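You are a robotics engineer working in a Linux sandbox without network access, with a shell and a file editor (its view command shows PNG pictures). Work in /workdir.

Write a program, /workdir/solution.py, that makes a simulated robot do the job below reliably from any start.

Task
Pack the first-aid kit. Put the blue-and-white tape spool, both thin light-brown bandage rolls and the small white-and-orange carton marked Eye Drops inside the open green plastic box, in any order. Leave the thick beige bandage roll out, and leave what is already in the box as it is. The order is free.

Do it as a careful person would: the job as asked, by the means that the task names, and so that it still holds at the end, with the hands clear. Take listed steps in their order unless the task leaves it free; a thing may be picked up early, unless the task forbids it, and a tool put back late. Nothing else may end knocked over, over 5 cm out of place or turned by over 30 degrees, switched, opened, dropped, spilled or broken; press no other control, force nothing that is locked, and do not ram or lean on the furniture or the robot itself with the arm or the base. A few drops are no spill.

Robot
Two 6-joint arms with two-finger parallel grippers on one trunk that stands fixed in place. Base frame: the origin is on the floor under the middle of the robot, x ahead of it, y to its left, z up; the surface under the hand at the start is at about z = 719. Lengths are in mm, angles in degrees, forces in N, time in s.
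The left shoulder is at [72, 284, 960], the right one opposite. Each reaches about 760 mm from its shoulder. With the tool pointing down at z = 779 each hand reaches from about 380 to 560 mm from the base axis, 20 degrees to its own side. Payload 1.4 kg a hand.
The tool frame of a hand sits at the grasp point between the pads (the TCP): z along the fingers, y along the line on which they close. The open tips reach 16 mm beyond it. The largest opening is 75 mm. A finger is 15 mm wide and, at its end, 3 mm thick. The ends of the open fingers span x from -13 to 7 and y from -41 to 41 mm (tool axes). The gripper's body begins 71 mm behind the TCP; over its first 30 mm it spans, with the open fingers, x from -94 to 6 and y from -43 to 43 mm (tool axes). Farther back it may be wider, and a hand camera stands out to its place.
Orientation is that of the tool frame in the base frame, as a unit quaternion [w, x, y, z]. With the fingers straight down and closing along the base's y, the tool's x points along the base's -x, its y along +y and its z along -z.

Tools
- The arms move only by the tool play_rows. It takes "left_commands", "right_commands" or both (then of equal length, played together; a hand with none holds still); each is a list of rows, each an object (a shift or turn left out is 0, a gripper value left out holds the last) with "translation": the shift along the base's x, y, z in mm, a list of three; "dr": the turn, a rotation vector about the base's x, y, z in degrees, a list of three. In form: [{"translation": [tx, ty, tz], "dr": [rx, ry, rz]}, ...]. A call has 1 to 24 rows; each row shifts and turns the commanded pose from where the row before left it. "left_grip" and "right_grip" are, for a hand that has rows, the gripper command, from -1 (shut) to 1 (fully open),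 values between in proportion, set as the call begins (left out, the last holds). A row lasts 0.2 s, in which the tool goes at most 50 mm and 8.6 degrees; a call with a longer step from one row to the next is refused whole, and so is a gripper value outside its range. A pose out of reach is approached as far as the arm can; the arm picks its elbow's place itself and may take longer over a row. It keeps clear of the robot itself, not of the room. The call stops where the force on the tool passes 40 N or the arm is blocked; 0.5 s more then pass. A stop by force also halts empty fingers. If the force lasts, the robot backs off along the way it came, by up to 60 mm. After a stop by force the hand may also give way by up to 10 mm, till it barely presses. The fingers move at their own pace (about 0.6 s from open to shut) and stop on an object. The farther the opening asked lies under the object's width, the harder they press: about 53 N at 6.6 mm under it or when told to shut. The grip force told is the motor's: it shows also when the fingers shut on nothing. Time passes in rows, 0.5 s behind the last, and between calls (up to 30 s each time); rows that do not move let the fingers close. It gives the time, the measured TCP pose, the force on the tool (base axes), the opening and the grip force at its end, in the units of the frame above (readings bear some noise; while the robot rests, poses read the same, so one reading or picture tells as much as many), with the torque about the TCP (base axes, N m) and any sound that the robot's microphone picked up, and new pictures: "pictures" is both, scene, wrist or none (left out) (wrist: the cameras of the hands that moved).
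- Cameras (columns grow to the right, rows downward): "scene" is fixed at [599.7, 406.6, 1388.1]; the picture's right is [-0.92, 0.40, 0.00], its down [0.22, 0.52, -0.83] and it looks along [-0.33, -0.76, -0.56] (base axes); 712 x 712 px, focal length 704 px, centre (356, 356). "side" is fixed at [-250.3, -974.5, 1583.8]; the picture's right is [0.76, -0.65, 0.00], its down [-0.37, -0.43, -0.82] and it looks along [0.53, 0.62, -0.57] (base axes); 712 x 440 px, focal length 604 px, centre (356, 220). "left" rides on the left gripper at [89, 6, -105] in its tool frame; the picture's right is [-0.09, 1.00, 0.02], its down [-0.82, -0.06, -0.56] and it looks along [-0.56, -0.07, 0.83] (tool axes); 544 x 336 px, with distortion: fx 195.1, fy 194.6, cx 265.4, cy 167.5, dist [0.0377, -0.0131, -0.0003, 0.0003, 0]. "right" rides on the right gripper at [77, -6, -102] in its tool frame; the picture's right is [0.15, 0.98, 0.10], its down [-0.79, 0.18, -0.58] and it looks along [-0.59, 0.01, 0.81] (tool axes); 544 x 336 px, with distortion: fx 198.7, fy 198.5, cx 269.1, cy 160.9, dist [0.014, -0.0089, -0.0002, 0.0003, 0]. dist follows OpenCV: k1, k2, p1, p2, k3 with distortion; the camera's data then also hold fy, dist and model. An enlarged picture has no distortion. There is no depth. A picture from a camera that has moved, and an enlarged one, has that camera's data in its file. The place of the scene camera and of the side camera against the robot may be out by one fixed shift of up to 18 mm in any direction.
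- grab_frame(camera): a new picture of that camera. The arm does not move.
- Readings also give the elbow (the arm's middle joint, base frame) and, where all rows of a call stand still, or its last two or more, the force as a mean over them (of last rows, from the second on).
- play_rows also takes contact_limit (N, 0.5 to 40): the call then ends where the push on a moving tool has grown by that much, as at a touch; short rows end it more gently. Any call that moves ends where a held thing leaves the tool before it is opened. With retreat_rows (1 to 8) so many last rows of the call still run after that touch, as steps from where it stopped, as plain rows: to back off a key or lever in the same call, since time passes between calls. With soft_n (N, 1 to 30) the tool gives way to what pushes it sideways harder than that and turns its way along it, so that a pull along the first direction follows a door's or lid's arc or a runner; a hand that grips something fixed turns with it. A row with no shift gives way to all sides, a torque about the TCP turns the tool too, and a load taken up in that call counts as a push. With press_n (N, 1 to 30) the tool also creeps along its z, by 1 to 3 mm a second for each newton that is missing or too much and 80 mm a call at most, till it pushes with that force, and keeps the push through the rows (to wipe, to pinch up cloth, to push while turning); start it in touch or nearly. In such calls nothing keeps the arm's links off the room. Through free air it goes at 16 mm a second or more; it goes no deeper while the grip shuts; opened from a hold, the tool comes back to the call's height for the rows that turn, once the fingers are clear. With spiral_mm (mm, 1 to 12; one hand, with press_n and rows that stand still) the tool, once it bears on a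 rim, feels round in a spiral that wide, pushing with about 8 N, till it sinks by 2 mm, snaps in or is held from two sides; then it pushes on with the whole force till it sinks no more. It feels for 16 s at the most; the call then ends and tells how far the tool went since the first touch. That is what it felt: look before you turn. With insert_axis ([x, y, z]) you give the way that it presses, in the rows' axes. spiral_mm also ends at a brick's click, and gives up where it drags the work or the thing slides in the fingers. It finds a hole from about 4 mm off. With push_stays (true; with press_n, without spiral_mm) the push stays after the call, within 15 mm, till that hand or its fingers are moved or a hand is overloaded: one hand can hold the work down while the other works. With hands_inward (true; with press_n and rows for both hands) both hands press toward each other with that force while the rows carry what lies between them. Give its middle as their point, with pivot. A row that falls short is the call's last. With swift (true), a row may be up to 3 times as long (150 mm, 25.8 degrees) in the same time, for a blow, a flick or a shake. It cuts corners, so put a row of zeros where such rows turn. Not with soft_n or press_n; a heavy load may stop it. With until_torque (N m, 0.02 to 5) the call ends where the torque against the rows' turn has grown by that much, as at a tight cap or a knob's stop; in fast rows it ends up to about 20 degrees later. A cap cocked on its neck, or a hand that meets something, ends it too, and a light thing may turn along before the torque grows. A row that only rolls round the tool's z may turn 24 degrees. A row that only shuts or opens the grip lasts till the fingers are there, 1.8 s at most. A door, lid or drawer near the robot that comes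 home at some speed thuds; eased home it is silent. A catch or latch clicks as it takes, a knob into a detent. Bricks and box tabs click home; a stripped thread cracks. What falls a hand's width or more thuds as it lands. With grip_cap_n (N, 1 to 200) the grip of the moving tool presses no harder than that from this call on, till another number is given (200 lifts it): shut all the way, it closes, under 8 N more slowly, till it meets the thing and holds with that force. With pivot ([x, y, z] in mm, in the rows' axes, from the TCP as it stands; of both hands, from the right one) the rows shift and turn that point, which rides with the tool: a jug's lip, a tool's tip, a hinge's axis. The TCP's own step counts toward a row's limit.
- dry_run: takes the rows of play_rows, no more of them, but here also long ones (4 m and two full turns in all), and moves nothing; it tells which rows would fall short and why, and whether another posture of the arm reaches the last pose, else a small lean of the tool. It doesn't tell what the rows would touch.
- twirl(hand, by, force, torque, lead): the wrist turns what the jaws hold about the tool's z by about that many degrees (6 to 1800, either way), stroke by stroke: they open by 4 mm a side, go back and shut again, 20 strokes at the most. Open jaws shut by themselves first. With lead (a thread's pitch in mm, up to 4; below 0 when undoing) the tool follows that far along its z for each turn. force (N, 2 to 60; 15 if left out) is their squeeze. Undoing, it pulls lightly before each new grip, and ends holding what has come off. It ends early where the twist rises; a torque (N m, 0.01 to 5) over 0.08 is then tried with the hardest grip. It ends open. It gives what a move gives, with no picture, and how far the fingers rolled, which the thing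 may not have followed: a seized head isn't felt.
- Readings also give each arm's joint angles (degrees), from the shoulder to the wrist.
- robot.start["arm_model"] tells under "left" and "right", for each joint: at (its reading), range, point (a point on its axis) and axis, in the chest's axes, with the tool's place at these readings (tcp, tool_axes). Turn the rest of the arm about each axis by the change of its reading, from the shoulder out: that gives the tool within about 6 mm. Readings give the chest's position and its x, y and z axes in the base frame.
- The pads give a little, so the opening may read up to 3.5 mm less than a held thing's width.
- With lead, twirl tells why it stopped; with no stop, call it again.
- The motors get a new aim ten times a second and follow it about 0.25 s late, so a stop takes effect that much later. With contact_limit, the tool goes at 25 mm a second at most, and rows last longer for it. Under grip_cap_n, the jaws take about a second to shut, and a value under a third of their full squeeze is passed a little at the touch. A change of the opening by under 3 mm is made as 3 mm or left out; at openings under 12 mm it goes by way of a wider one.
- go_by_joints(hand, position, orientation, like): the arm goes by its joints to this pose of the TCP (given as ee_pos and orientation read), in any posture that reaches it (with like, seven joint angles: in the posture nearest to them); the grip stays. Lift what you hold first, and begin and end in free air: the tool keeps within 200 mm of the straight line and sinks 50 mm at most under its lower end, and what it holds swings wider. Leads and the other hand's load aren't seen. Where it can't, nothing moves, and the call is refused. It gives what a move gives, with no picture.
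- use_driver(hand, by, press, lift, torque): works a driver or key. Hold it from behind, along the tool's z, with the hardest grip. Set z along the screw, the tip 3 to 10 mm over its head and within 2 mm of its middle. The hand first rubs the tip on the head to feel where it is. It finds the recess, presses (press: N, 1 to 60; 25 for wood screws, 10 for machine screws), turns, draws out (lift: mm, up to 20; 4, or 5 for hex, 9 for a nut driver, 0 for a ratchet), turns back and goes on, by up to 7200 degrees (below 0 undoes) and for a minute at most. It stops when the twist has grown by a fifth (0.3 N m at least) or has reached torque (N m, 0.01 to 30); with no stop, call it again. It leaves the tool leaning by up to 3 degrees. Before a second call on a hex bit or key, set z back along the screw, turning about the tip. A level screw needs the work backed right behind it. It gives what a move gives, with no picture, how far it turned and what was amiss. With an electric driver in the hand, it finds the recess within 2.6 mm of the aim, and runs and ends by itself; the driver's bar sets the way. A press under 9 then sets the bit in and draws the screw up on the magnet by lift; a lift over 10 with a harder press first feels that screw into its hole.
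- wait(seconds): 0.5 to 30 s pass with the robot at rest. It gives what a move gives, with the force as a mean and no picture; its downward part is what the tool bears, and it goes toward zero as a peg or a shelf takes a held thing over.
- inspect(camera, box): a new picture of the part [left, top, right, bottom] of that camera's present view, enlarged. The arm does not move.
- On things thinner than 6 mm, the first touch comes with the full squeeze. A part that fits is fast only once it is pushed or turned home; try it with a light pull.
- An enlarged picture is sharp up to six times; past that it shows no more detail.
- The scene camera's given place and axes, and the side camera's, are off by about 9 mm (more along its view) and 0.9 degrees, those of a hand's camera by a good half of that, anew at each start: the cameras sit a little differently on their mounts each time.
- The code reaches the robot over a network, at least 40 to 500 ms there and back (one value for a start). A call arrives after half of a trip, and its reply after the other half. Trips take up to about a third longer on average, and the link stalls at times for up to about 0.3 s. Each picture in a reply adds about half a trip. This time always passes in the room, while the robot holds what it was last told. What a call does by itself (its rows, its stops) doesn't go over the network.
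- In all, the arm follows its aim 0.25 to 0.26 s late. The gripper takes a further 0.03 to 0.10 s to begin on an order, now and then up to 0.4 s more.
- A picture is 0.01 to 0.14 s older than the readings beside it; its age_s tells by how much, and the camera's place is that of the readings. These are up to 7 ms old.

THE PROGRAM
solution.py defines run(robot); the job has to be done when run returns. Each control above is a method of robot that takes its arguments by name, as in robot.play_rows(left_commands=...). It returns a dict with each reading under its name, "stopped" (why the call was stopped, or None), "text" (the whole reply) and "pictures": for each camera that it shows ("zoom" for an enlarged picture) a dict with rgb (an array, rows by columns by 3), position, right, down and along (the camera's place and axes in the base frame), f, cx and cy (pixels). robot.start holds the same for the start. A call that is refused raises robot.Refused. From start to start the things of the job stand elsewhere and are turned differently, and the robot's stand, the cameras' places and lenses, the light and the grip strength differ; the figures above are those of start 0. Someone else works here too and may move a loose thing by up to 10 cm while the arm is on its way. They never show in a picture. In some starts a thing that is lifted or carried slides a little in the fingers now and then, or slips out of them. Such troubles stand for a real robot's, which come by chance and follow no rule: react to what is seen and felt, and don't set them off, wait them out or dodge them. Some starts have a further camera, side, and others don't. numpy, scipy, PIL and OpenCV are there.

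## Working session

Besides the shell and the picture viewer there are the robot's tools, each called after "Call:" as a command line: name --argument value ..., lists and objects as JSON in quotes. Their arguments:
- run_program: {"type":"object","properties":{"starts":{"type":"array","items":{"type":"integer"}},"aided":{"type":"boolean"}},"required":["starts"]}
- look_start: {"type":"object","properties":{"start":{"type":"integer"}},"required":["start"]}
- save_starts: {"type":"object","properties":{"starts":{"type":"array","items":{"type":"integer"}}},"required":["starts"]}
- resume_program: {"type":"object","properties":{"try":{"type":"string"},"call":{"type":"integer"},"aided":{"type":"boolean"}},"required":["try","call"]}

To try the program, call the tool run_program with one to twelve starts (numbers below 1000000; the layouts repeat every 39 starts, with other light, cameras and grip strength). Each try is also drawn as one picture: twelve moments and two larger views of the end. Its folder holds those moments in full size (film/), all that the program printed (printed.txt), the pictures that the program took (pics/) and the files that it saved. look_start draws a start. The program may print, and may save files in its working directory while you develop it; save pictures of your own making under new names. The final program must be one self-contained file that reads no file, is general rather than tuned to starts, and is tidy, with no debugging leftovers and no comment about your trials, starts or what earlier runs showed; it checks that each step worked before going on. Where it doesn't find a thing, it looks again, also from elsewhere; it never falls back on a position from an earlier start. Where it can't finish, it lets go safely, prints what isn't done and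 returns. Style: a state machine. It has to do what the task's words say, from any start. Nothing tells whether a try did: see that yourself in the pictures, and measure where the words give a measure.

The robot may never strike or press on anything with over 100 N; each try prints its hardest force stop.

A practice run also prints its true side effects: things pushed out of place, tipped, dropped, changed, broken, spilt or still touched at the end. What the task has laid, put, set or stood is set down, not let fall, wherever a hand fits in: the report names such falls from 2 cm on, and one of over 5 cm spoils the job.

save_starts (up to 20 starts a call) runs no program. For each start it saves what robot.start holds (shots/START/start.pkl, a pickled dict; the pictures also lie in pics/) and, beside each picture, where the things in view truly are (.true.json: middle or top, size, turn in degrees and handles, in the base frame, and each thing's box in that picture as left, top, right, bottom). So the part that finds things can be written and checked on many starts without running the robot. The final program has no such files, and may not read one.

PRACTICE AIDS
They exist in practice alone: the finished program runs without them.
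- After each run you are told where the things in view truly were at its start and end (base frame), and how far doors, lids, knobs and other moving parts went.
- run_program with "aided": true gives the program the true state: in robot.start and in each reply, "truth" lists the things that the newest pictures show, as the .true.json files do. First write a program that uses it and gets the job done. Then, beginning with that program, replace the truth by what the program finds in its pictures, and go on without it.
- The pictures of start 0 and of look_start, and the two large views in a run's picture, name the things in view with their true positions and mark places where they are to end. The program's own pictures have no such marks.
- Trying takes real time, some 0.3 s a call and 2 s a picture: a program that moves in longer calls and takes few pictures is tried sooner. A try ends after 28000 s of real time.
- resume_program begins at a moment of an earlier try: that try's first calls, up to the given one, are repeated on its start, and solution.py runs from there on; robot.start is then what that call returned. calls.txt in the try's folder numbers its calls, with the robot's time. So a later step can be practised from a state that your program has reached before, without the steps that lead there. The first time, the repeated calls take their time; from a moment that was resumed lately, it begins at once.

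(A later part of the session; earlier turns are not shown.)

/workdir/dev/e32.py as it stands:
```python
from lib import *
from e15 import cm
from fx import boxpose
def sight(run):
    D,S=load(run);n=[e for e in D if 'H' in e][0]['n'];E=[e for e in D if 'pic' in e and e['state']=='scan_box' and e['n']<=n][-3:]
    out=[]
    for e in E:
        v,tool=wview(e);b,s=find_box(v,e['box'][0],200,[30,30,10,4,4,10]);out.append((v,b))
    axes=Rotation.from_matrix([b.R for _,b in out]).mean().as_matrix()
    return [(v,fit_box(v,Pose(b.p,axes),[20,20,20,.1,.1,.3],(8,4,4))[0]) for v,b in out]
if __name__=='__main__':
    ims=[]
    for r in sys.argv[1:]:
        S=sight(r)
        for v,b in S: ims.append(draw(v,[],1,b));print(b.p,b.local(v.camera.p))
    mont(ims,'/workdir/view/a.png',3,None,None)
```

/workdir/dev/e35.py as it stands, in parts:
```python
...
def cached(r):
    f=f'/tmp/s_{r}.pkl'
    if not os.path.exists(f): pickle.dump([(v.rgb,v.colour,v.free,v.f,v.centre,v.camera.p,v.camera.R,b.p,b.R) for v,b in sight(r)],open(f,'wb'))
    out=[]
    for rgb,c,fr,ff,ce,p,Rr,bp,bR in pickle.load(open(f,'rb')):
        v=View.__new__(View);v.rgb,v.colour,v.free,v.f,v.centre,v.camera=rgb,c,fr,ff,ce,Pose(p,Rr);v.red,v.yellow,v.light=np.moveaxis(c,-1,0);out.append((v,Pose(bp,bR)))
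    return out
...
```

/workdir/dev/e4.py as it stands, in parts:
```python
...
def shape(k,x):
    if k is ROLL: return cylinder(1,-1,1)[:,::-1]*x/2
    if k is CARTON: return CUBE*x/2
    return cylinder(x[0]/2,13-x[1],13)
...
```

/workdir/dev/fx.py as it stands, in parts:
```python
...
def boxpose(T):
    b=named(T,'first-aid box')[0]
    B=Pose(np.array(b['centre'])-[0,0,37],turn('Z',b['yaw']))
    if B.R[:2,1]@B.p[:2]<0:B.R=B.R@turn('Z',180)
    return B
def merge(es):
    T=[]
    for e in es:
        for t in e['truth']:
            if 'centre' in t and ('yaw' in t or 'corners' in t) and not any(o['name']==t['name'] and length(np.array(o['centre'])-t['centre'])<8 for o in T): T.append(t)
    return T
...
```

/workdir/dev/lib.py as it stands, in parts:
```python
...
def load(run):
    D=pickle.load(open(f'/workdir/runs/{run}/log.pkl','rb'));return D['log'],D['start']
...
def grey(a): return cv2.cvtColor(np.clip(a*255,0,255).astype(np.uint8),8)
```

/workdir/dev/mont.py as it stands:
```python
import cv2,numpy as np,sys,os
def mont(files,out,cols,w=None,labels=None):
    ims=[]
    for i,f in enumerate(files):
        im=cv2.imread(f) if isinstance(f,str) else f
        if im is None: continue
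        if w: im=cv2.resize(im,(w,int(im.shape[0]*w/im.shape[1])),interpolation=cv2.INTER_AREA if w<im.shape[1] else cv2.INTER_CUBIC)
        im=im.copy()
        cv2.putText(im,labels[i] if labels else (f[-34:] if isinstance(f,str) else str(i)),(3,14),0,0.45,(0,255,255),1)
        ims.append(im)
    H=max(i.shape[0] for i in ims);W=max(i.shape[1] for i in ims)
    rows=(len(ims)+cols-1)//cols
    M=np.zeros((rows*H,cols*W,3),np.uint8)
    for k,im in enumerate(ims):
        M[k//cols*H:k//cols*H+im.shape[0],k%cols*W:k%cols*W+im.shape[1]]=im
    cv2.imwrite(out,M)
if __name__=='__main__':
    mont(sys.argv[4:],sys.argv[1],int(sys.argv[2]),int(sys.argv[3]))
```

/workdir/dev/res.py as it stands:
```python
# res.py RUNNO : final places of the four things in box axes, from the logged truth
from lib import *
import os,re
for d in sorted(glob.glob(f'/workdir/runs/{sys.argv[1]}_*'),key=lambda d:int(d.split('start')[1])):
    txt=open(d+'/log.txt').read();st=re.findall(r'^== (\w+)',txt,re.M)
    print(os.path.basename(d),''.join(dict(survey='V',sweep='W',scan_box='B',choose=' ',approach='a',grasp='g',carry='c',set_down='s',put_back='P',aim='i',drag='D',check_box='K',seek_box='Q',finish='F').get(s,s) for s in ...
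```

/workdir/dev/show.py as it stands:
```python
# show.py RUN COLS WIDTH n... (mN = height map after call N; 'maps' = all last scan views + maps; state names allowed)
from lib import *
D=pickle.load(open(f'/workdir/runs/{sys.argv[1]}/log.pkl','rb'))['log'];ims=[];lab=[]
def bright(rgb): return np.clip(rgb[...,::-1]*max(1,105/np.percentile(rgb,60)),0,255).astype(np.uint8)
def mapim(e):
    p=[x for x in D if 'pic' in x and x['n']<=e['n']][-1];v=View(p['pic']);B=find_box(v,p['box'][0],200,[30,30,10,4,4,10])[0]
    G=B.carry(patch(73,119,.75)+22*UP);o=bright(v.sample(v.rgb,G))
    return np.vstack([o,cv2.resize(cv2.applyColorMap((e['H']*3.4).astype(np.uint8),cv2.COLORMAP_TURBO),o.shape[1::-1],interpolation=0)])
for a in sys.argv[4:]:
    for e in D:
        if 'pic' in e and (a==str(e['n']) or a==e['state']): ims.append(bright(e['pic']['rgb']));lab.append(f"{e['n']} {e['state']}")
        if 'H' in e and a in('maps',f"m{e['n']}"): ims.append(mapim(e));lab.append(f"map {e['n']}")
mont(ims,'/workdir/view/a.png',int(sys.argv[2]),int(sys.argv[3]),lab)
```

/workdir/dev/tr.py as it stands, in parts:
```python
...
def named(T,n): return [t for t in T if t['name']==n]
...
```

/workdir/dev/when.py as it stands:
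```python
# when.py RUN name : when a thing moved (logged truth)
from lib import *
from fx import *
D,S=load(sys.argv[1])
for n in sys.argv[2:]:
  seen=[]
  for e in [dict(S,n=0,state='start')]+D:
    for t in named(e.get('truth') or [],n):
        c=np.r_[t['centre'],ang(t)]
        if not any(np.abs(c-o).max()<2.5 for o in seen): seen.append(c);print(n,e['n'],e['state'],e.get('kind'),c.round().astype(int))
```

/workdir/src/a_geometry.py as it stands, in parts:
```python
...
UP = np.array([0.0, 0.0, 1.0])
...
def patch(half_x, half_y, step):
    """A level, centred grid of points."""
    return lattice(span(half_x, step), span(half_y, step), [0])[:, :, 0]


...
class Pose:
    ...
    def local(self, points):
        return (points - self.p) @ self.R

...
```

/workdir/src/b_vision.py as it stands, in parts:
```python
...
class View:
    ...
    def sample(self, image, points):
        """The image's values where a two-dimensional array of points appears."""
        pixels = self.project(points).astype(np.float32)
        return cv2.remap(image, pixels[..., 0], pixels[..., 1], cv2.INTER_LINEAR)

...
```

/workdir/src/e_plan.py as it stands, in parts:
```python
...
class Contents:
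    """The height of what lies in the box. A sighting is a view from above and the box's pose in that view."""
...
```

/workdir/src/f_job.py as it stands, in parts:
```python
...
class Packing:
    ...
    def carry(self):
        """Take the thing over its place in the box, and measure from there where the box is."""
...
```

Call:
run_program --starts '[52,44,45,47,48,49,50,51]' --aided true

```text
start 52: the program ran to its end; ended at 398 s after 204 calls; force stops 0; side effects: none; picture: runs/015_start52/film.png
truly, at the start (base frame, mm): tape spool middle [706.0, -255.0, 734.0], turned 135.0 degrees; first-aid box middle [640.0, -372.0, 758.0], turned -135.0 degrees; bandage roll middle [581.0, -133.0, 734.0]; bandage roll middle [527.0, -226.0, 733.0]; eye drop carton middle [357.0, -7.0, 736.0], turned 172.0 degrees; plaster pack middle [480.0, -387.0, 727.0], turned -149.0 degrees; tablet strip middle [485.0, -397.0, 735.0], turned -149.0 degrees; tube cap middle [504.0, -480.0, 732.0], turned -39.0 degrees; antiseptic bottle middle [582.0, -314.0, 737.0], turned -45.0 degrees; ointment tube middle [529.0, -449.0, 727.0], turned -39.0 degrees; medicine spoon middle [581.0, -388.0, 728.0], turned -133.0 degrees; bottle cap middle [612.0, -283.0, 737.0], turned -45.0 degrees; crepe bandage middle [572.0, -479.0, 743.0]; vitamin strip middle [614.0, -366.0, 727.0], turned -134.0 degrees
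truly, at the end (base frame, mm): tape spool middle [577.0, -323.0, 762.0], turned 135.0 degrees; first-aid box middle [634.0, -372.0, 758.0], turned -133.0 degrees; bandage roll middle [668.0, -423.0, 741.0]; bandage roll middle [609.0, -376.0, 742.0]; eye drop carton middle [654.0, -355.0, 770.0], turned 149.0 degrees; plaster pack middle [480.0, -387.0, 727.0], turned -149.0 degrees; tablet strip middle [485.0, -397.0, 735.0], turned -149.0 degrees; antiseptic bottle middle [575.0, -316.0, 737.0], turned -44.0 degrees; tube cap middle [504.0, -480.0, 732.0], turned -39.0 degrees; ointment tube middle [529.0, -449.0, 727.0], turned -39.0 degrees; medicine spoon middle [576.0, -389.0, 728.0], turned -132.0 degrees; crepe bandage middle [572.0, -479.0, 743.0]; vitamin strip middle [609.0, -366.0, 727.0], turned -133.0 degrees; short tablet strip middle [629.0, -288.0, 740.0], turned 46.0 degrees; cut tablet strip middle [619.0, -316.0, 727.0], turned -133.0 degrees

start 44: the program ran to its end; ended at 361 s after 187 calls; force stops 0; side effects: none; picture: runs/015_start44/film.png
truly, at the start (base frame, mm): tape spool middle [668.0, -245.0, 738.0], turned -164.0 degrees; first-aid box middle [591.0, -375.0, 762.0], turned -133.0 degrees; bandage roll middle [525.0, -137.0, 737.0]; bandage roll middle [474.0, -231.0, 737.0]; eye drop carton middle [354.0, -253.0, 740.0], turned -36.0 degrees; tablet strip middle [440.0, -402.0, 738.0], turned -144.0 degrees; plaster pack middle [434.0, -393.0, 730.0], turned -144.0 degrees; antiseptic bottle middle [532.0, -318.0, 740.0], turned -43.0 degrees; ointment tube middle [482.0, -455.0, 731.0], turned -37.0 degrees; tube cap middle [458.0, -486.0, 736.0], turned -37.0 degrees; bottle cap middle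 [561.0, -287.0, 740.0], turned -43.0 degrees; medicine spoon middle [533.0, -392.0, 731.0], turned -132.0 degrees; short tablet strip middle [586.0, -290.0, 744.0], turned 46.0 degrees; vitamin strip middle [565.0, -369.0, 731.0], turned -132.0 degrees; cut tablet strip middle [575.0, -319.0, 730.0], turned -133.0 degrees; crepe bandage middle [527.0, -484.0, 747.0]
truly, at the end (base frame, mm): tape spool middle [527.0, -324.0, 766.0], turned 178.0 degrees; first-aid box middle [591.0, -375.0, 762.0], turned -133.0 degrees; bandage roll middle [629.0, -426.0, 745.0]; bandage roll middle [569.0, -376.0, 746.0]; eye drop carton middle [611.0, -358.0, 773.0], turned -33.0 degrees; tablet strip middle [440.0, -402.0, 738.0], turned -144.0 degrees; plaster pack middle [434.0, -393.0, 730.0], turned -144.0 degrees; antiseptic bottle middle [532.0, -318.0, 740.0], turned -43.0 degrees; ointment tube middle [482.0, -455.0, 731.0], turned -37.0 degrees; tube cap middle [458.0, -486.0, 736.0], turned -37.0 degrees; bottle cap middle [561.0, -286.0, 740.0], turned -43.0 degrees; medicine spoon middle [533.0, -392.0, 731.0], turned -132.0 degrees; short tablet strip middle [586.0, -290.0, 744.0], turned 46.0 degrees; vitamin strip middle [565.0, -369.0, 731.0], turned -132.0 degrees; cut tablet strip middle [575.0, -319.0, 730.0], turned -133.0 degrees; crepe bandage middle [527.0, -484.0, 747.0]

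start 45: the program ran to its end; ended at 373 s after 189 calls; force stops 0; side effects: none; picture: runs/015_start45/film.png
truly, at the start (base frame, mm): tape spool middle [692.0, -308.0, 731.0], turned 138.0 degrees; first-aid box middle [605.0, -428.0, 755.0], turned -138.0 degrees; bandage roll middle [560.0, -186.0, 731.0]; bandage roll middle [501.0, -276.0, 730.0]; eye drop carton middle [506.0, -161.0, 733.0], turned 177.0 degrees; plaster pack middle [442.0, -432.0, 724.0], turned -137.0 degrees; tablet strip middle [449.0, -440.0, 732.0], turned -136.0 degrees; antiseptic bottle middle [551.0, -367.0, 734.0], turned -48.0 degrees; bottle cap middle [583.0, -338.0, 734.0], turned -48.0 degrees; ointment tube middle [490.0, -499.0, 724.0], turned -42.0 degrees; tube cap middle [464.0, -528.0, 729.0], turned -42.0 degrees; medicine spoon middle [546.0, -441.0, 725.0], turned -136.0 degrees; short tablet strip middle [607.0, -344.0, 737.0], turned 42.0 degrees; cut tablet strip middle [594.0, -371.0, 724.0], turned -138.0 degrees; vitamin strip middle [580.0, -421.0, 724.0], turned -137.0 degrees; tablet strip middle [616.0, -266.0, 721.0], turned -44.0 degrees
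truly, at the end (base frame, mm): tape spool middle [548.0, -367.0, 759.0], turned 128.0 degrees; first-aid box middle [604.0, -427.0, 755.0], turned -138.0 degrees; bandage roll middle [561.0, -406.0, 740.0]; bandage roll middle [630.0, -495.0, 738.0]; eye drop carton middle [627.0, -412.0, 767.0], turned 143.0 degrees; plaster pack middle [442.0, -432.0, 724.0], turned -137.0 degrees; tablet strip middle [449.0, -440.0, 732.0], turned -136.0 degrees; antiseptic bottle middle [549.0, -364.0, 734.0], turned -46.0 degrees; bottle cap middle [580.0, -334.0, 734.0], turned -46.0 degrees; ointment tube middle [490.0, -499.0, 724.0], turned -42.0 degrees; tube cap middle [464.0, -528.0, 729.0], turned -42.0 degrees; medicine spoon middle [545.0, -440.0, 725.0], turned -137.0 degrees; short tablet strip middle [606.0, -343.0, 737.0], turned 43.0 degrees; vitamin strip middle [579.0, -420.0, 724.0], turned -137.0 degrees; tablet strip middle [616.0, -266.0, 721.0], turned -44.0 degrees; empty foil wrapper middle [583.0, -450.0, 728.0], its own corners [[566.0, -422.0, 727.0], [550.0, -448.0, 728.0], [600.0, -479.0, 727.0], [616.0, -452.0, 727.0]], 100% lying open

start 47: the program ran to its end; ended at 383 s after 189 calls; force stops 0; side effects: none; picture: runs/015_start47/film.png
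truly, at the start (base frame, mm): tape spool middle [708.0, -222.0, 736.0], turned -175.0 degrees; first-aid box middle [649.0, -366.0, 760.0], turned -128.0 degrees; bandage roll middle [562.0, -135.0, 736.0]; bandage roll middle [520.0, -234.0, 735.0]; eye drop carton middle [372.0, -273.0, 738.0], turned -23.0 degrees; plaster pack middle [487.0, -395.0, 729.0], turned -140.0 degrees; tablet strip middle [493.0, -403.0, 737.0], turned -140.0 degrees; antiseptic bottle middle [585.0, -315.0, 739.0], turned -38.0 degrees; tube cap middle [527.0, -489.0, 734.0], turned -32.0 degrees; ointment tube middle [548.0, -456.0, 729.0], turned -32.0 degrees; bottle cap middle [611.0, -281.0, 739.0], turned -38.0 degrees; medicine spoon middle [593.0, -388.0, 730.0], turned -127.0 degrees
truly, at the end (base frame, mm): tape spool middle [584.0, -321.0, 764.0], turned 167.0 degrees; first-aid box middle [648.0, -366.0, 760.0], turned -128.0 degrees; bandage roll middle [617.0, -366.0, 745.0]; bandage roll middle [695.0, -417.0, 743.0]; eye drop carton middle [677.0, -352.0, 772.0], turned -27.0 degrees; plaster pack middle [487.0, -395.0, 729.0], turned -140.0 degrees; tablet strip middle [493.0, -403.0, 737.0], turned -140.0 degrees; antiseptic bottle middle [584.0, -314.0, 739.0], turned -38.0 degrees; tube cap middle [527.0, -489.0, 734.0], turned -32.0 degrees; ointment tube middle [548.0, -456.0, 729.0], turned -32.0 degrees; bottle cap middle [611.0, -280.0, 739.0], turned -38.0 degrees; medicine spoon middle [592.0, -388.0, 730.0], turned -127.0 degrees

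start 48: the program ran to its end; ended at 419 s after 192 calls; force stops 0; side effects: none; picture: runs/015_start48/film.png
truly, at the start (base frame, mm): tape spool middle [707.0, -238.0, 740.0], turned -178.0 degrees; first-aid box middle [624.0, -364.0, 764.0], turned -133.0 degrees; bandage roll middle [558.0, -126.0, 740.0]; bandage roll middle [507.0, -221.0, 739.0]; eye drop carton middle [430.0, -172.0, 742.0], turned -20.0 degrees; plaster pack middle [463.0, -377.0, 733.0], turned -145.0 degrees; tablet strip middle [468.0, -386.0, 741.0], turned -145.0 degrees; antiseptic bottle middle [565.0, -308.0, 743.0], turned -43.0 degrees; tube cap middle [492.0, -476.0, 738.0], turned -37.0 degrees; ointment tube middle [516.0, -445.0, 733.0], turned -37.0 degrees; left bench drawer middle [215.0, -276.0, 598.0], slid to 0.0 (shut 0.0, open 330.0); medicine spoon middle [566.0, -381.0, 734.0], turned -132.0 degrees; short tablet strip middle [619.0, -280.0, 746.0], turned 47.0 degrees; vitamin strip middle [598.0, -359.0, 733.0], turned -132.0 degrees; cut tablet strip middle [608.0, -308.0, 733.0], turned -133.0 degrees; crepe bandage middle [560.0, -473.0, 749.0]
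truly, at the end (base frame, mm): tape spool middle [565.0, -326.0, 768.0], turned 142.0 degrees; first-aid box middle [631.0, -370.0, 764.0], turned -131.0 degrees; bandage roll middle [586.0, -384.0, 744.0]; bandage roll middle [671.0, -428.0, 746.0]; eye drop carton middle [646.0, -349.0, 776.0], turned -30.0 degrees; plaster pack middle [463.0, -377.0, 733.0], turned -145.0 degrees; tablet strip middle [468.0, -386.0, 741.0], turned -145.0 degrees; antiseptic bottle middle [567.0, -315.0, 743.0], turned -36.0 degrees; tube cap middle [492.0, -476.0, 738.0], turned -37.0 degrees; ointment tube middle [516.0, -445.0, 733.0], turned -37.0 degrees; left bench drawer middle [215.0, -276.0, 598.0], slid to 0.0 (shut 0.0, open 330.0); medicine spoon middle [572.0, -390.0, 734.0], turned -128.0 degrees; short tablet strip middle [622.0, -286.0, 746.0], turned 47.0 degrees; crepe bandage middle [560.0, -473.0, 749.0]; vitamin strip middle [605.0, -362.0, 733.0], turned -129.0 degrees; empty foil wrapper middle [607.0, -400.0, 735.0], its own corners [[592.0, -372.0, 736.0], [576.0, -394.0, 738.0], [622.0, -428.0, 742.0], [640.0, -406.0, 736.0]], 100% lying open
truly, parts that move: left bench drawer slides from 0 (shut) to 330 (open) mm: 0 at the start, 0 to 0 on the way, 0 at the end

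start 49: the program ran to its end; ended at 388 s after 206 calls; force stops 0; side effects: none; picture: runs/015_start49/film.png
truly, at the start (base frame, mm): tape spool middle [730.0, -243.0, 725.0], turned -123.0 degrees; first-aid box middle [635.0, -375.0, 749.0], turned -132.0 degrees; bandage roll middle [564.0, -139.0, 724.0]; bandage roll middle [515.0, -235.0, 724.0]; eye drop carton middle [318.0, -115.0, 727.0], turned 91.0 degrees; plaster pack middle [478.0, -404.0, 717.0], turned -131.0 degrees; tablet strip middle [486.0, -411.0, 725.0], turned -130.0 degrees; antiseptic bottle middle [574.0, -320.0, 727.0], turned -42.0 degrees; tube cap middle [504.0, -490.0, 723.0], turned -36.0 degrees; ointment tube middle [528.0, -458.0, 718.0], turned -36.0 degrees; bottle cap middle [603.0, -288.0, 727.0], turned -42.0 degrees; medicine spoon middle [577.0, -394.0, 718.0], turned -130.0 degrees; short tablet strip middle [627.0, -291.0, 731.0], turned 48.0 degrees; vitamin strip middle [609.0, -370.0, 718.0], turned -131.0 degrees; cut tablet strip middle [618.0, -320.0, 717.0], turned -132.0 degrees; crepe bandage middle [572.0, -486.0, 734.0]
truly, at the end (base frame, mm): tape spool middle [566.0, -319.0, 753.0], turned -150.0 degrees; first-aid box middle [627.0, -371.0, 749.0], turned -132.0 degrees; bandage roll middle [657.0, -425.0, 732.0]; bandage roll middle [592.0, -344.0, 732.0]; eye drop carton middle [645.0, -351.0, 760.0], turned -31.0 degrees; plaster pack middle [478.0, -404.0, 717.0], turned -131.0 degrees; tablet strip middle [486.0, -411.0, 725.0], turned -130.0 degrees; antiseptic bottle middle [567.0, -316.0, 727.0], turned -38.0 degrees; tube cap middle [504.0, -490.0, 723.0], turned -36.0 degrees; ointment tube middle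 [528.0, -458.0, 718.0], turned -36.0 degrees; bottle cap middle [593.0, -281.0, 727.0], turned -38.0 degrees; medicine spoon middle [572.0, -391.0, 718.0], turned -130.0 degrees; short tablet strip middle [622.0, -288.0, 731.0], turned 48.0 degrees; vitamin strip middle [603.0, -367.0, 718.0], turned -131.0 degrees; crepe bandage middle [572.0, -486.0, 734.0]; empty foil wrapper middle [610.0, -396.0, 721.0], its own corners [[592.0, -369.0, 721.0], [578.0, -396.0, 721.0], [629.0, -423.0, 720.0], [643.0, -396.0, 720.0]], 100% lying open

start 50: the program ran to its end; ended at 380 s after 189 calls; force stops 0; side effects: none; picture: runs/015_start50/film.png
truly, at the start (base frame, mm): tape spool middle [675.0, -277.0, 729.0], turned -8.0 degrees; first-aid box middle [596.0, -405.0, 753.0], turned -132.0 degrees; bandage roll middle [527.0, -168.0, 729.0]; bandage roll middle [477.0, -263.0, 728.0]; eye drop carton middle [304.0, -101.0, 731.0], turned 94.0 degrees; plaster pack middle [436.0, -430.0, 722.0], turned -127.0 degrees; tablet strip middle [444.0, -437.0, 730.0], turned -127.0 degrees; antiseptic bottle middle [536.0, -349.0, 732.0], turned -42.0 degrees; tube cap middle [465.0, -518.0, 727.0], turned -37.0 degrees; ointment tube middle [488.0, -487.0, 722.0], turned -37.0 degrees; bottle cap middle [565.0, -317.0, 732.0], turned -42.0 degrees; medicine spoon middle [538.0, -423.0, 723.0], turned -131.0 degrees; vitamin strip middle [570.0, -399.0, 722.0], turned -132.0 degrees; short tablet strip middle [589.0, -320.0, 735.0], turned 47.0 degrees; cut tablet strip middle [579.0, -349.0, 722.0], turned -132.0 degrees; crepe bandage middle [533.0, -515.0, 738.0]
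truly, at the end (base frame, mm): tape spool middle [525.0, -348.0, 757.0], turned -18.0 degrees; first-aid box middle [595.0, -404.0, 753.0], turned -132.0 degrees; bandage roll middle [553.0, -417.0, 734.0]; bandage roll middle [627.0, -465.0, 736.0]; eye drop carton middle [607.0, -380.0, 765.0], turned -33.0 degrees; plaster pack middle [436.0, -430.0, 722.0], turned -127.0 degrees; tablet strip middle [444.0, -437.0, 730.0], turned -127.0 degrees; antiseptic bottle middle [535.0, -348.0, 732.0], turned -43.0 degrees; tube cap middle [465.0, -518.0, 727.0], turned -37.0 degrees; ointment tube middle [488.0, -487.0, 722.0], turned -37.0 degrees; bottle cap middle [564.0, -316.0, 732.0], turned -43.0 degrees; medicine spoon middle [538.0, -423.0, 723.0], turned -131.0 degrees; vitamin strip middle [571.0, -399.0, 722.0], turned -132.0 degrees; short tablet strip middle [589.0, -320.0, 735.0], turned 47.0 degrees; cut tablet strip middle [579.0, -349.0, 722.0], turned -132.0 degrees; crepe bandage middle [533.0, -515.0, 738.0]

start 51: the program ran to its end; ended at 432 s after 195 calls; force stops 0; side effects: medicine spoon tipped; picture: runs/015_start51/film.png
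truly, at the start (base frame, mm): tape spool middle [706.0, -198.0, 736.0], turned 91.0 degrees; first-aid box middle [633.0, -338.0, 760.0], turned -128.0 degrees; bandage roll middle [547.0, -107.0, 736.0]; bandage roll middle [504.0, -205.0, 735.0]; eye drop carton middle [350.0, -27.0, 738.0], turned -61.0 degrees; plaster pack middle [475.0, -372.0, 729.0], turned -131.0 degrees; tablet strip middle [482.0, -379.0, 737.0], turned -131.0 degrees; antiseptic bottle middle [569.0, -287.0, 739.0], turned -38.0 degrees; tube cap middle [511.0, -461.0, 734.0], turned -32.0 degrees; ointment tube middle [532.0, -427.0, 729.0], turned -32.0 degrees; medicine spoon middle [577.0, -360.0, 730.0], turned -127.0 degrees; short tablet strip middle [620.0, -254.0, 742.0], turned 51.0 degrees; vitamin strip middle [607.0, -335.0, 729.0], turned -127.0 degrees; cut tablet strip middle [612.0, -284.0, 729.0], turned -128.0 degrees; crepe bandage middle [578.0, -452.0, 745.0]; empty foil wrapper middle [616.0, -364.0, 733.0], its own corners [[595.0, -339.0, 732.0], [584.0, -368.0, 733.0], [637.0, -389.0, 732.0], [649.0, -360.0, 731.0]], 100% lying open
truly, at the end (base frame, mm): tape spool middle [559.0, -285.0, 763.0], turned 71.0 degrees; first-aid box middle [633.0, -338.0, 760.0], turned -128.0 degrees; bandage roll middle [597.0, -345.0, 744.0]; bandage roll middle [670.0, -398.0, 742.0]; eye drop carton middle [655.0, -320.0, 772.0], turned 153.0 degrees; plaster pack middle [475.0, -372.0, 729.0], turned -131.0 degrees; tablet strip middle [482.0, -379.0, 737.0], turned -131.0 degrees; antiseptic bottle middle [569.0, -286.0, 739.0], turned -38.0 degrees; tube cap middle [511.0, -461.0, 734.0], turned -32.0 degrees; ointment tube middle [532.0, -427.0, 729.0], turned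 -32.0 degrees; medicine spoon middle [577.0, -360.0, 731.0], turned -126.0 degrees; short tablet strip middle [620.0, -255.0, 742.0], turned 52.0 degrees; cut tablet strip middle [613.0, -284.0, 729.0], turned -127.0 degrees; vitamin strip middle [612.0, -333.0, 729.0], turned -127.0 degrees; crepe bandage middle [578.0, -452.0, 745.0]; tablet strip middle [616.0, -176.0, 726.0], turned -34.0 degrees
```

```bash
cd /workdir/dev; python res.py 015; python fx.py 015; python when.py 015_start51 'medicine spoon' 'bandage roll' | tail -30; python pe.py 015 | tail -45
```

```text
015_start44 VKB aigcsB aigcsB aigcsB aigcsB V F 
015_start45 VKB aigcsB aigcsB aigcsB aigcsB V F 
015_start47 VKB aigcsB aigcsB aigcsB aigcsB V F 
015_start48 VKB aigcsB aigcsB aigcsB aigcsB V F 
015_start49 VKB aaigcsB aigcsB aaigcsB aaigcsB V F 
015_start50 VKB aigcsB aigcsB aigcsB aigcsB V F 
015_start51 VKB aigcsB aigcsB aigcsB aigcsB V F 
015_start52 VKB aigcsB aigcsB aigcsB aigcsB V F 
015_start44 band(11,63,20)y89t2 band(16,-15,21)y109t0 eye (-26,3,48)y100t4 tape(6,-82,41)y131t2 | 
015_start45 band(18,-44,22)y4t2 band(26,68,20)y69t0 eye (-27,4,49)y101t4 tape(1,-82,41)y86t4 | antiseptic bottle: 4mm y2 t0; bottle cap: 5mm y2 t0
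015_start47 band(11,68,20)y127t1 band(19,-24,22)y58t2 eye (-29,14,49)y101t4 tape(4,-78,41)y115t4 | empty foil wrapper: 5mm y1 t0; vitamin strip: 6mm y0 t0
015_start48 band(18,68,19)y88t1 band(40,-25,17)y96t3 eye (-26,-2,49)y101t4 tape(10,-79,41)y93t4 | first-aid box: 9mm y2 t0; antiseptic bottle: 7mm y7 t0; bottle cap: 4mm y7 t0; medicine spoon: 11mm y4 t1; short tablet strip: 7mm y0 t0; cut tablet strip: 9mm y2 t0; antiseptic bottle: 7mm y2 t0; empty foil wrapper: 11mm y-9 t0; vitamin strip: 8mm y3 t0; antacid strip: 9mm y2 t0; bottle cap: 9mm y2 t0
015_start49 band(20,58,20)y91t2 band(3,-44,20)y9t1 eye (-27,0,48)y101t4 tape(2,-80,41)y162t4 | first-aid box: 9mm y0 t0; antiseptic bottle: 8mm y4 t0; bottle cap: 12mm y4 t0; medicine spoon: 6mm y0 t0; short tablet strip: 6mm y0 t0; vitamin strip: 7mm y0 t0; cut tablet strip: 8mm y0 t0; antiseptic bottle: 7mm y-1 t0; empty foil wrapper: 8mm y-3 t0; antacid strip: 8mm y0 t0; bottle cap: 6mm y-1 t0
015_start50 band(24,65,20)y69t0 band(38,-23,18)y99t3 eye (-26,-7,49)y99t4 tape(5,-89,41)y114t5 | empty foil wrapper: 5mm y-9 t7
015_start51 band(25,66,19)y71t1 band(28,-24,21)y72t6 eye (-28,6,49)y101t4 tape(4,-91,40)y19t5 | medicine spoon: 1mm y1 t49; vitamin strip: 5mm y0 t0; empty foil wrapper: 5mm y-1 t2; antacid strip: 3mm y-1 t0
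015_start52 band(14,60,20)y90t2 band(20,-16,21)y110t0 eye (-26,3,49)y102t4 tape(3,-75,41)y88t5 | first-aid box: 6mm y2 t0; antiseptic bottle: 7mm y1 t0; medicine spoon: 5mm y1 t0; bottle cap: 7mm y1 t0; vitamin strip: 5mm y1 t0; short tablet strip: 8mm y1 t0; cut tablet strip: 7mm y2 t0; antiseptic bottle: 5mm y1 t0; empty foil wrapper: 6mm y1 t1; antacid strip: 6mm y2 t0; bottle cap: 6mm y1 t0
medicine spoon 0 start None [ 577 -360  730 -127    0]
medicine spoon 93 set_down bandage roll [ 579 -359  731 -127   31]
medicine spoon 100 scan_box bandage roll [ 577 -360  731 -126   49]
bandage roll 0 start None [ 547 -107  736   50    2]
bandage roll 0 start None [ 504 -205  735   50    1]
bandage roll 32 carry bandage roll [ 670 -387  860  123    1]
bandage roll 48 set_down bandage roll [ 673 -398  742  122    1]
bandage roll 78 carry bandage roll [ 599 -341  863  122    1]
bandage roll 93 set_down bandage roll [ 599 -343  743  120    2]
bandage roll 100 scan_box bandage roll [ 597 -345  744  124    6]
bandage roll 100 scan_box bandage roll [ 670 -398  742  123    1]
start44 b(12,65,y90 l0 t0) e(-2,2,1,y-1) T(4,0,-1) | b(20,-15,y110 l0 t0) e(2,4,-5,y-1) T(4,-0,-4) | e(-28,5,y100 l0 t0) e(-3,-0,0,y0) T(4,-0,4) | t(4,-80,y90 l0 t6) e(-3,-1,-2) T(3,-0,-5)
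start45 b(24,60,y70 l0 t0) e(5,-6,0,y-1) T(2,1,4) | b(16,-45,y0 l10 t-6) e(0,-2,-5,y4) T(1,0,2) | e(-28,5,y100 l0 t0) e(-1,-0,1,y1) T(5,1,6) | t(0,-80,y90 l0 t18) e(-3,-0,-2) T(8,-2,-4)
start47 b(20,65,y130 l-20 t0) e(8,6,3,y-2) T(9,4,10) | b(24,-15,y60 l0 t0) e(-6,9,-4,y-2) T(7,-1,-8) | e(-28,10,y100 l0 t-6) e(4,-1,-2,y1) T(5,-0,-0) | t(4,-80,y90 l0 t12) e(2,-1,-2) T(3,-0,-0)
start48 b(16,65,y90 l0 t0) e(2,-3,1,y-2) T(3,-1,9) | b(28,-20,y110 l-20 t0) e(-13,-7,-11,y-14) T(4,-1,-4) | e(-28,0,y100 l0 t0) e(-3,-1,1,y1) T(4,0,2) | t(8,-75,y90 l0 t12) e(-4,0,-2) T(6,1,-4)
start49 b(16,65,y90 l0 t0) e(-8,0,3,y1) T(2,-0,7) | b(8,-45,y10 l0 t0) e(1,3,-10,y0) T(2,-0,-5) | e(-28,-0,y100 l0 t0) e(-1,-1,-0,y1) T(4,0,4) | t(4,-80,y90 l0 t18) e(1,2,-2) T(8,-2,-2)
start50 b(24,60,y70 l0 t0) e(3,-2,-3,y-1) T(4,-1,-1) | b(28,-20,y110 l-10 t0) e(-8,-3,-10,y-3) T(1,-1,-6) | e(-28,-5,y100 l0 t0) e(1,1,1,y0) T(6,1,7) | t(4,-80,y90 l0 t12) e(-9,4,-2) T(4,-2,0)
start51 b(24,60,y70 l0 t0) e(6,-4,-1,y1) T(6,-1,2) | b(28,-15,y70 l0 t0) e(-7,5,-2,y2) T(6,0,-3) | e(-28,5,y100 l0 t0) e(-0,-1,1,y1) T(5,1,0) | t(4,-80,y90 l0 t18) e(-9,6,-3) T(5,0,-3)
start52 b(12,65,y90 l0 t0) e(-5,2,-1,y1) T(6,-1,-3) | b(20,-20,y110 l-10 t-0) e(4,-4,-4,y0) T(5,-0,-4) | e(-28,-0,y100 l0 t-12) e(1,-3,1,y2) T(4,-1,4) | t(8,-80,y90 l0 t12) e(7,1,-2) T(9,-1,-11)
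b 16 median [ 0.9 -0.6 -2.5  3.9 -0.3 -1.8] mad [ 6.8  4.6  3.7  2.8  0.8  5.4]
e 8 median [-0.4 -0.7  1.0  4.6  0.3  3.8] mad [ 1.5  0.5  0.0  0.5  0.7  3.2]
t 8 median [-2.6  0.7 -2.0  5.7 -0.6 -3.3] mad [ 5.7  1.8  0.0  3.5  1.2  2.4]
```

```bash
cd /workdir/dev; python show.py 015_start51 5 300 maps; cat when.py pe.py
```

```text
# when.py RUN name : when a thing moved (logged truth)
from lib import *
from fx import *
D,S=load(sys.argv[1])
for n in sys.argv[2:]:
  seen=[]
  for e in [dict(S,n=0,state='start')]+D:
    for t in named(e.get('truth') or [],n):
        c=np.r_[t['centre'],ang(t)]
        if not any(np.abs(c-o).max()<2.5 for o in seen): seen.append(c);print(n,e['n'],e['state'],e.get('kind'),c.round().astype(int))
# pe.py RUNNO... : planned vs real place of each set-down (box axes; radial/tangential error)
from lib import *
from fx import *
import re
A=[]
for a in sys.argv[1:]:
 if a=='-q': continue
 for d in sorted(glob.glob(f'/workdir/runs/{a}*')):
    D,S=load(d.split('/')[-1]);out=[];n=0;plan=None
    for l in open(d+'/log.txt'):
        m=re.match(r'  (\d+) ',l)
        if m:n=int(m[1])
        if l.startswith('== carry'):kind=l[9:].strip()
        if '# set down' in l: x=[float(v) for v in re.findall(r'-?\d+\.\d+',l)];plan=(np.array(x[1:4]),x[4:7])
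        if '# touch' in l: touch=[float(v) for v in re.findall(r'-?\d+\.\d+',l)][1:]
        if l.startswith('== scan_box') and plan:
            T=merge([e for e in D if e.get('truth') and e['n']>n][:3]);B=boxpose(T);c=named(T,TN[kind])
            if c:
                t=min(c,key=lambda t:length(B.local(np.array(t['centre']))-plan[0]));e=B.local(np.array(t['centre']))-plan[0]
                Z=turn('Z',-heading(B.p-[60,-300,0]));r=Z@B.R@e;tc=Z@touch;dy=(ang(t)[0]-heading(B.R[:,0])-plan[1][0]+90)%180-90
                out.append(f"{kind[0]}({plan[0][0]:.0f},{plan[0][1]:.0f},y{plan[1][0]%180:.0f} l{plan[1][1]:.0f} t{plan[1][2]:.0f}) e({r[0]:.0f},{r[1]:.0f},{r[2]:.0f}{'' if kind[0]=='t' else f',y{dy:.0f}'}) T({tc[0]:.0f},{tc[1]:.0f},{tc[2]:.0f})");A.append((kind[0],*r,*tc))
            plan=None
    if '-q' not in sys.argv: print(d[18:],' | '.join(out))
for k in 'bet':
    x=np.array([a[1:] for a in A if a[0]==k]);print(k,len(x),'median',np.median(x,0),'mad',1.48*np.median(np.abs(x-np.median(x,0)),0))
```

View /workdir/view/a.png

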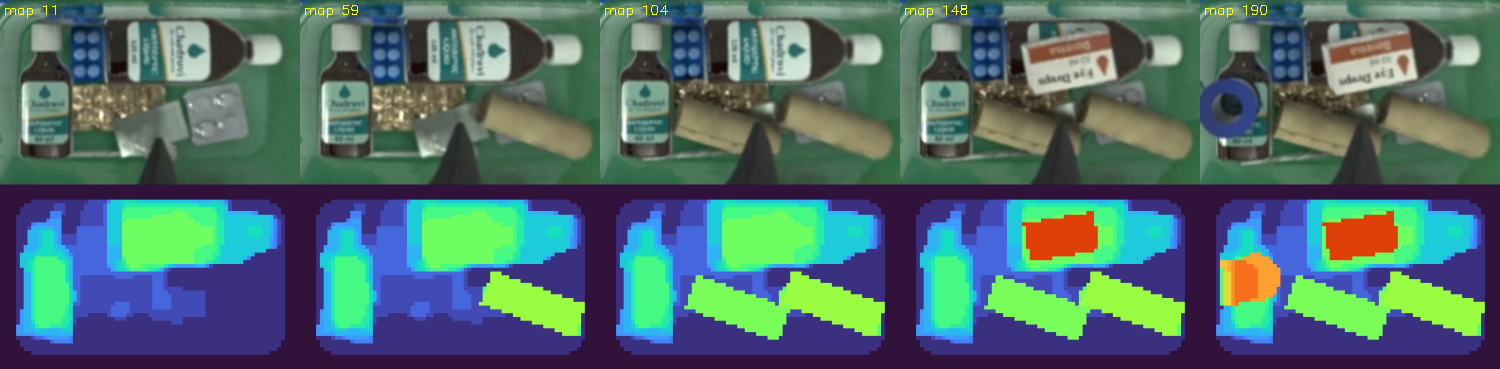

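```bash
cd /workdir/dev; cat e35.py; cat e36.py | head -40; cat e34.py
```

```text
from e32 import *
import os
R=[d[8:] for d in sorted(glob.glob('../runs/01[012]_*')) if d[8:] not in('011_start1','012_start40','012_start46','010_start13','011_start15')]
def cached(r):
    f=f'/tmp/s_{r}.pkl'
    if not os.path.exists(f): pickle.dump([(v.rgb,v.colour,v.free,v.f,v.centre,v.camera.p,v.camera.R,b.p,b.R) for v,b in sight(r)],open(f,'wb'))
    out=[]
    for rgb,c,fr,ff,ce,p,Rr,bp,bR in pickle.load(open(f,'rb')):
        v=View.__new__(View);v.rgb,v.colour,v.free,v.f,v.centre,v.camera=rgb,c,fr,ff,ce,Pose(p,Rr);v.red,v.yellow,v.light=np.moveaxis(c,-1,0);out.append((v,Pose(bp,bR)))
    return out
if __name__=='__main__':
  ims=[]
  for r in R:
    S=cached(r);P=patch(73,119,1)+8*UP
    g=np.mean([v.sample(green(v).astype(np.float32),b.carry(P)) for v,b in S],0);red=np.mean([v.sample(v.red.copy(),b.carry(P)) for v,b in S],0)
    v,b=S[2];ims.append(np.hstack([v.sample(v.rgb,b.carry(P))[...,::-1],grey(g*1.5),grey(-red*2)]))
  mont(ims,'/workdir/view/a.png',2,None,R)
from lib import *
from fx import *
D,S=load('013_start15')
print([j['range'] for j in S['arm_model']['right']['joints']] if 'joints' in S['arm_model']['right'] else S['arm_model']['right'])
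for e in D:
    if 'q' in e and (209<e['n']<217 or 223<e['n']<228): print(e['n'],e['q'],e['p'],e['aim'][0],e['F'])
e=[e for e in D if e['n']==211 and 'pic' in e][0];v,tool=wview(e);arm=Arm(type('R',(),dict(start=S)),'right');B=Pose(*e['box']);print(B.p,boxpose(S['truth']).p)
tool.p[2]=780;m,r=arm.spheres(54);l=B.local(tool.carry(m));ob=block_distance(np.maximum(np.stack([beyond_wall(l)+50,l[...,2]],-1),0),[55,BOX_HEIGHT])-r
for k in np.argsort(ob)[:6]: print(m[k],r[k],l[k],ob[k].round())
from lib import *
from fx import boxpose
for s in map(int,sys.argv[1:]):
    arm=Arm(type('R',(),dict(start=start(s))),'right');B=boxpose(truth(s));t=time.time();V=plan_views(arm,B,ORBITS)
    m,rad=arm.spheres(75)
    print(s,*[B.local((v@arm.eye).p).round().astype(int) for v in V],'in',[round(float(arm.sight.shows(v.inverse().carry(B.carry(INSIDE))[None]).mean()),2) for v in V],'lip',[round(float(arm.sight.shows(v.inverse().carry(B.carry(LIP))[None]).mean()),1) for v in V],arm.posture(V[0])[1:5].round(),'vmax',round(max((B.local(v.carry(m))[:,1]+rad).max() for v in V)),f'{time.time()-t:.1f}s')
```

```bash
cd /workdir/dev; cat e32.py | head -20; cat > e45.py <<'E'
# tippy maps with the true spoon and wrapper drawn
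from e35 import cached
from lib import *
from fx import *
def runs(pat): return [d[14:] for d in sorted(glob.glob(f'/workdir/runs/{pat}'))]
def boxtruth(r):
    D,S=load(r);E=[e for e in [S]+D if e.get('truth')];T=merge(E[:5]);return T,boxpose(T)
if __name__=='__main__':
  ims=[];lab=[]
  for r in sum([runs(p) for p in sys.argv[1:]],[]):
    S=cached(r);C=Contents(S);P=patch(73,119,1)+8*UP;T,B=boxtruth(r)
    row=[np.clip(v.sample(v.rgb,b.carry(P))[...,::-1]*(100/np.median(v.rgb)),0,255).astype(np.uint8) for v,b in S]
    t=cv2.resize(grey(C.tippy*2),row[0].shape[1::-1])
    for w in named(T,'empty foil wrapper'): cv2.polylines(t,[(B.local(np.array(w['corners']))[:,1::-1]+[119,73]).astype(np.int32)],True,(0,255,255))
    for w in named(T,'medicine spoon'): cv2.circle(t,tuple((B.local(np.array(w['centre']))[1::-1]+[119,73]).astype(int)),2,(0,0,255),-1)
    ims.append(np.hstack(row+[t]));lab.append(r)
  mont(ims,'/workdir/view/a.png',2,None,lab)
E
python e45.py '015_*' '014_*'
```

```text
from lib import *
from e15 import cm
from fx import boxpose
def sight(run):
    D,S=load(run);n=[e for e in D if 'H' in e][0]['n'];E=[e for e in D if 'pic' in e and e['state']=='scan_box' and e['n']<=n][-3:]
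    out=[]
    for e in E:
        v,tool=wview(e);b,s=find_box(v,e['box'][0],200,[30,30,10,4,4,10]);out.append((v,b))
    axes=Rotation.from_matrix([b.R for _,b in out]).mean().as_matrix()
    return [(v,fit_box(v,Pose(b.p,axes),[20,20,20,.1,.1,.3],(8,4,4))[0]) for v,b in out]
if __name__=='__main__':
    ims=[]
    for r in sys.argv[1:]:
        S=sight(r)
        for v,b in S: ims.append(draw(v,[],1,b));print(b.p,b.local(v.camera.p))
    mont(ims,'/workdir/view/a.png',3,None,None)
```

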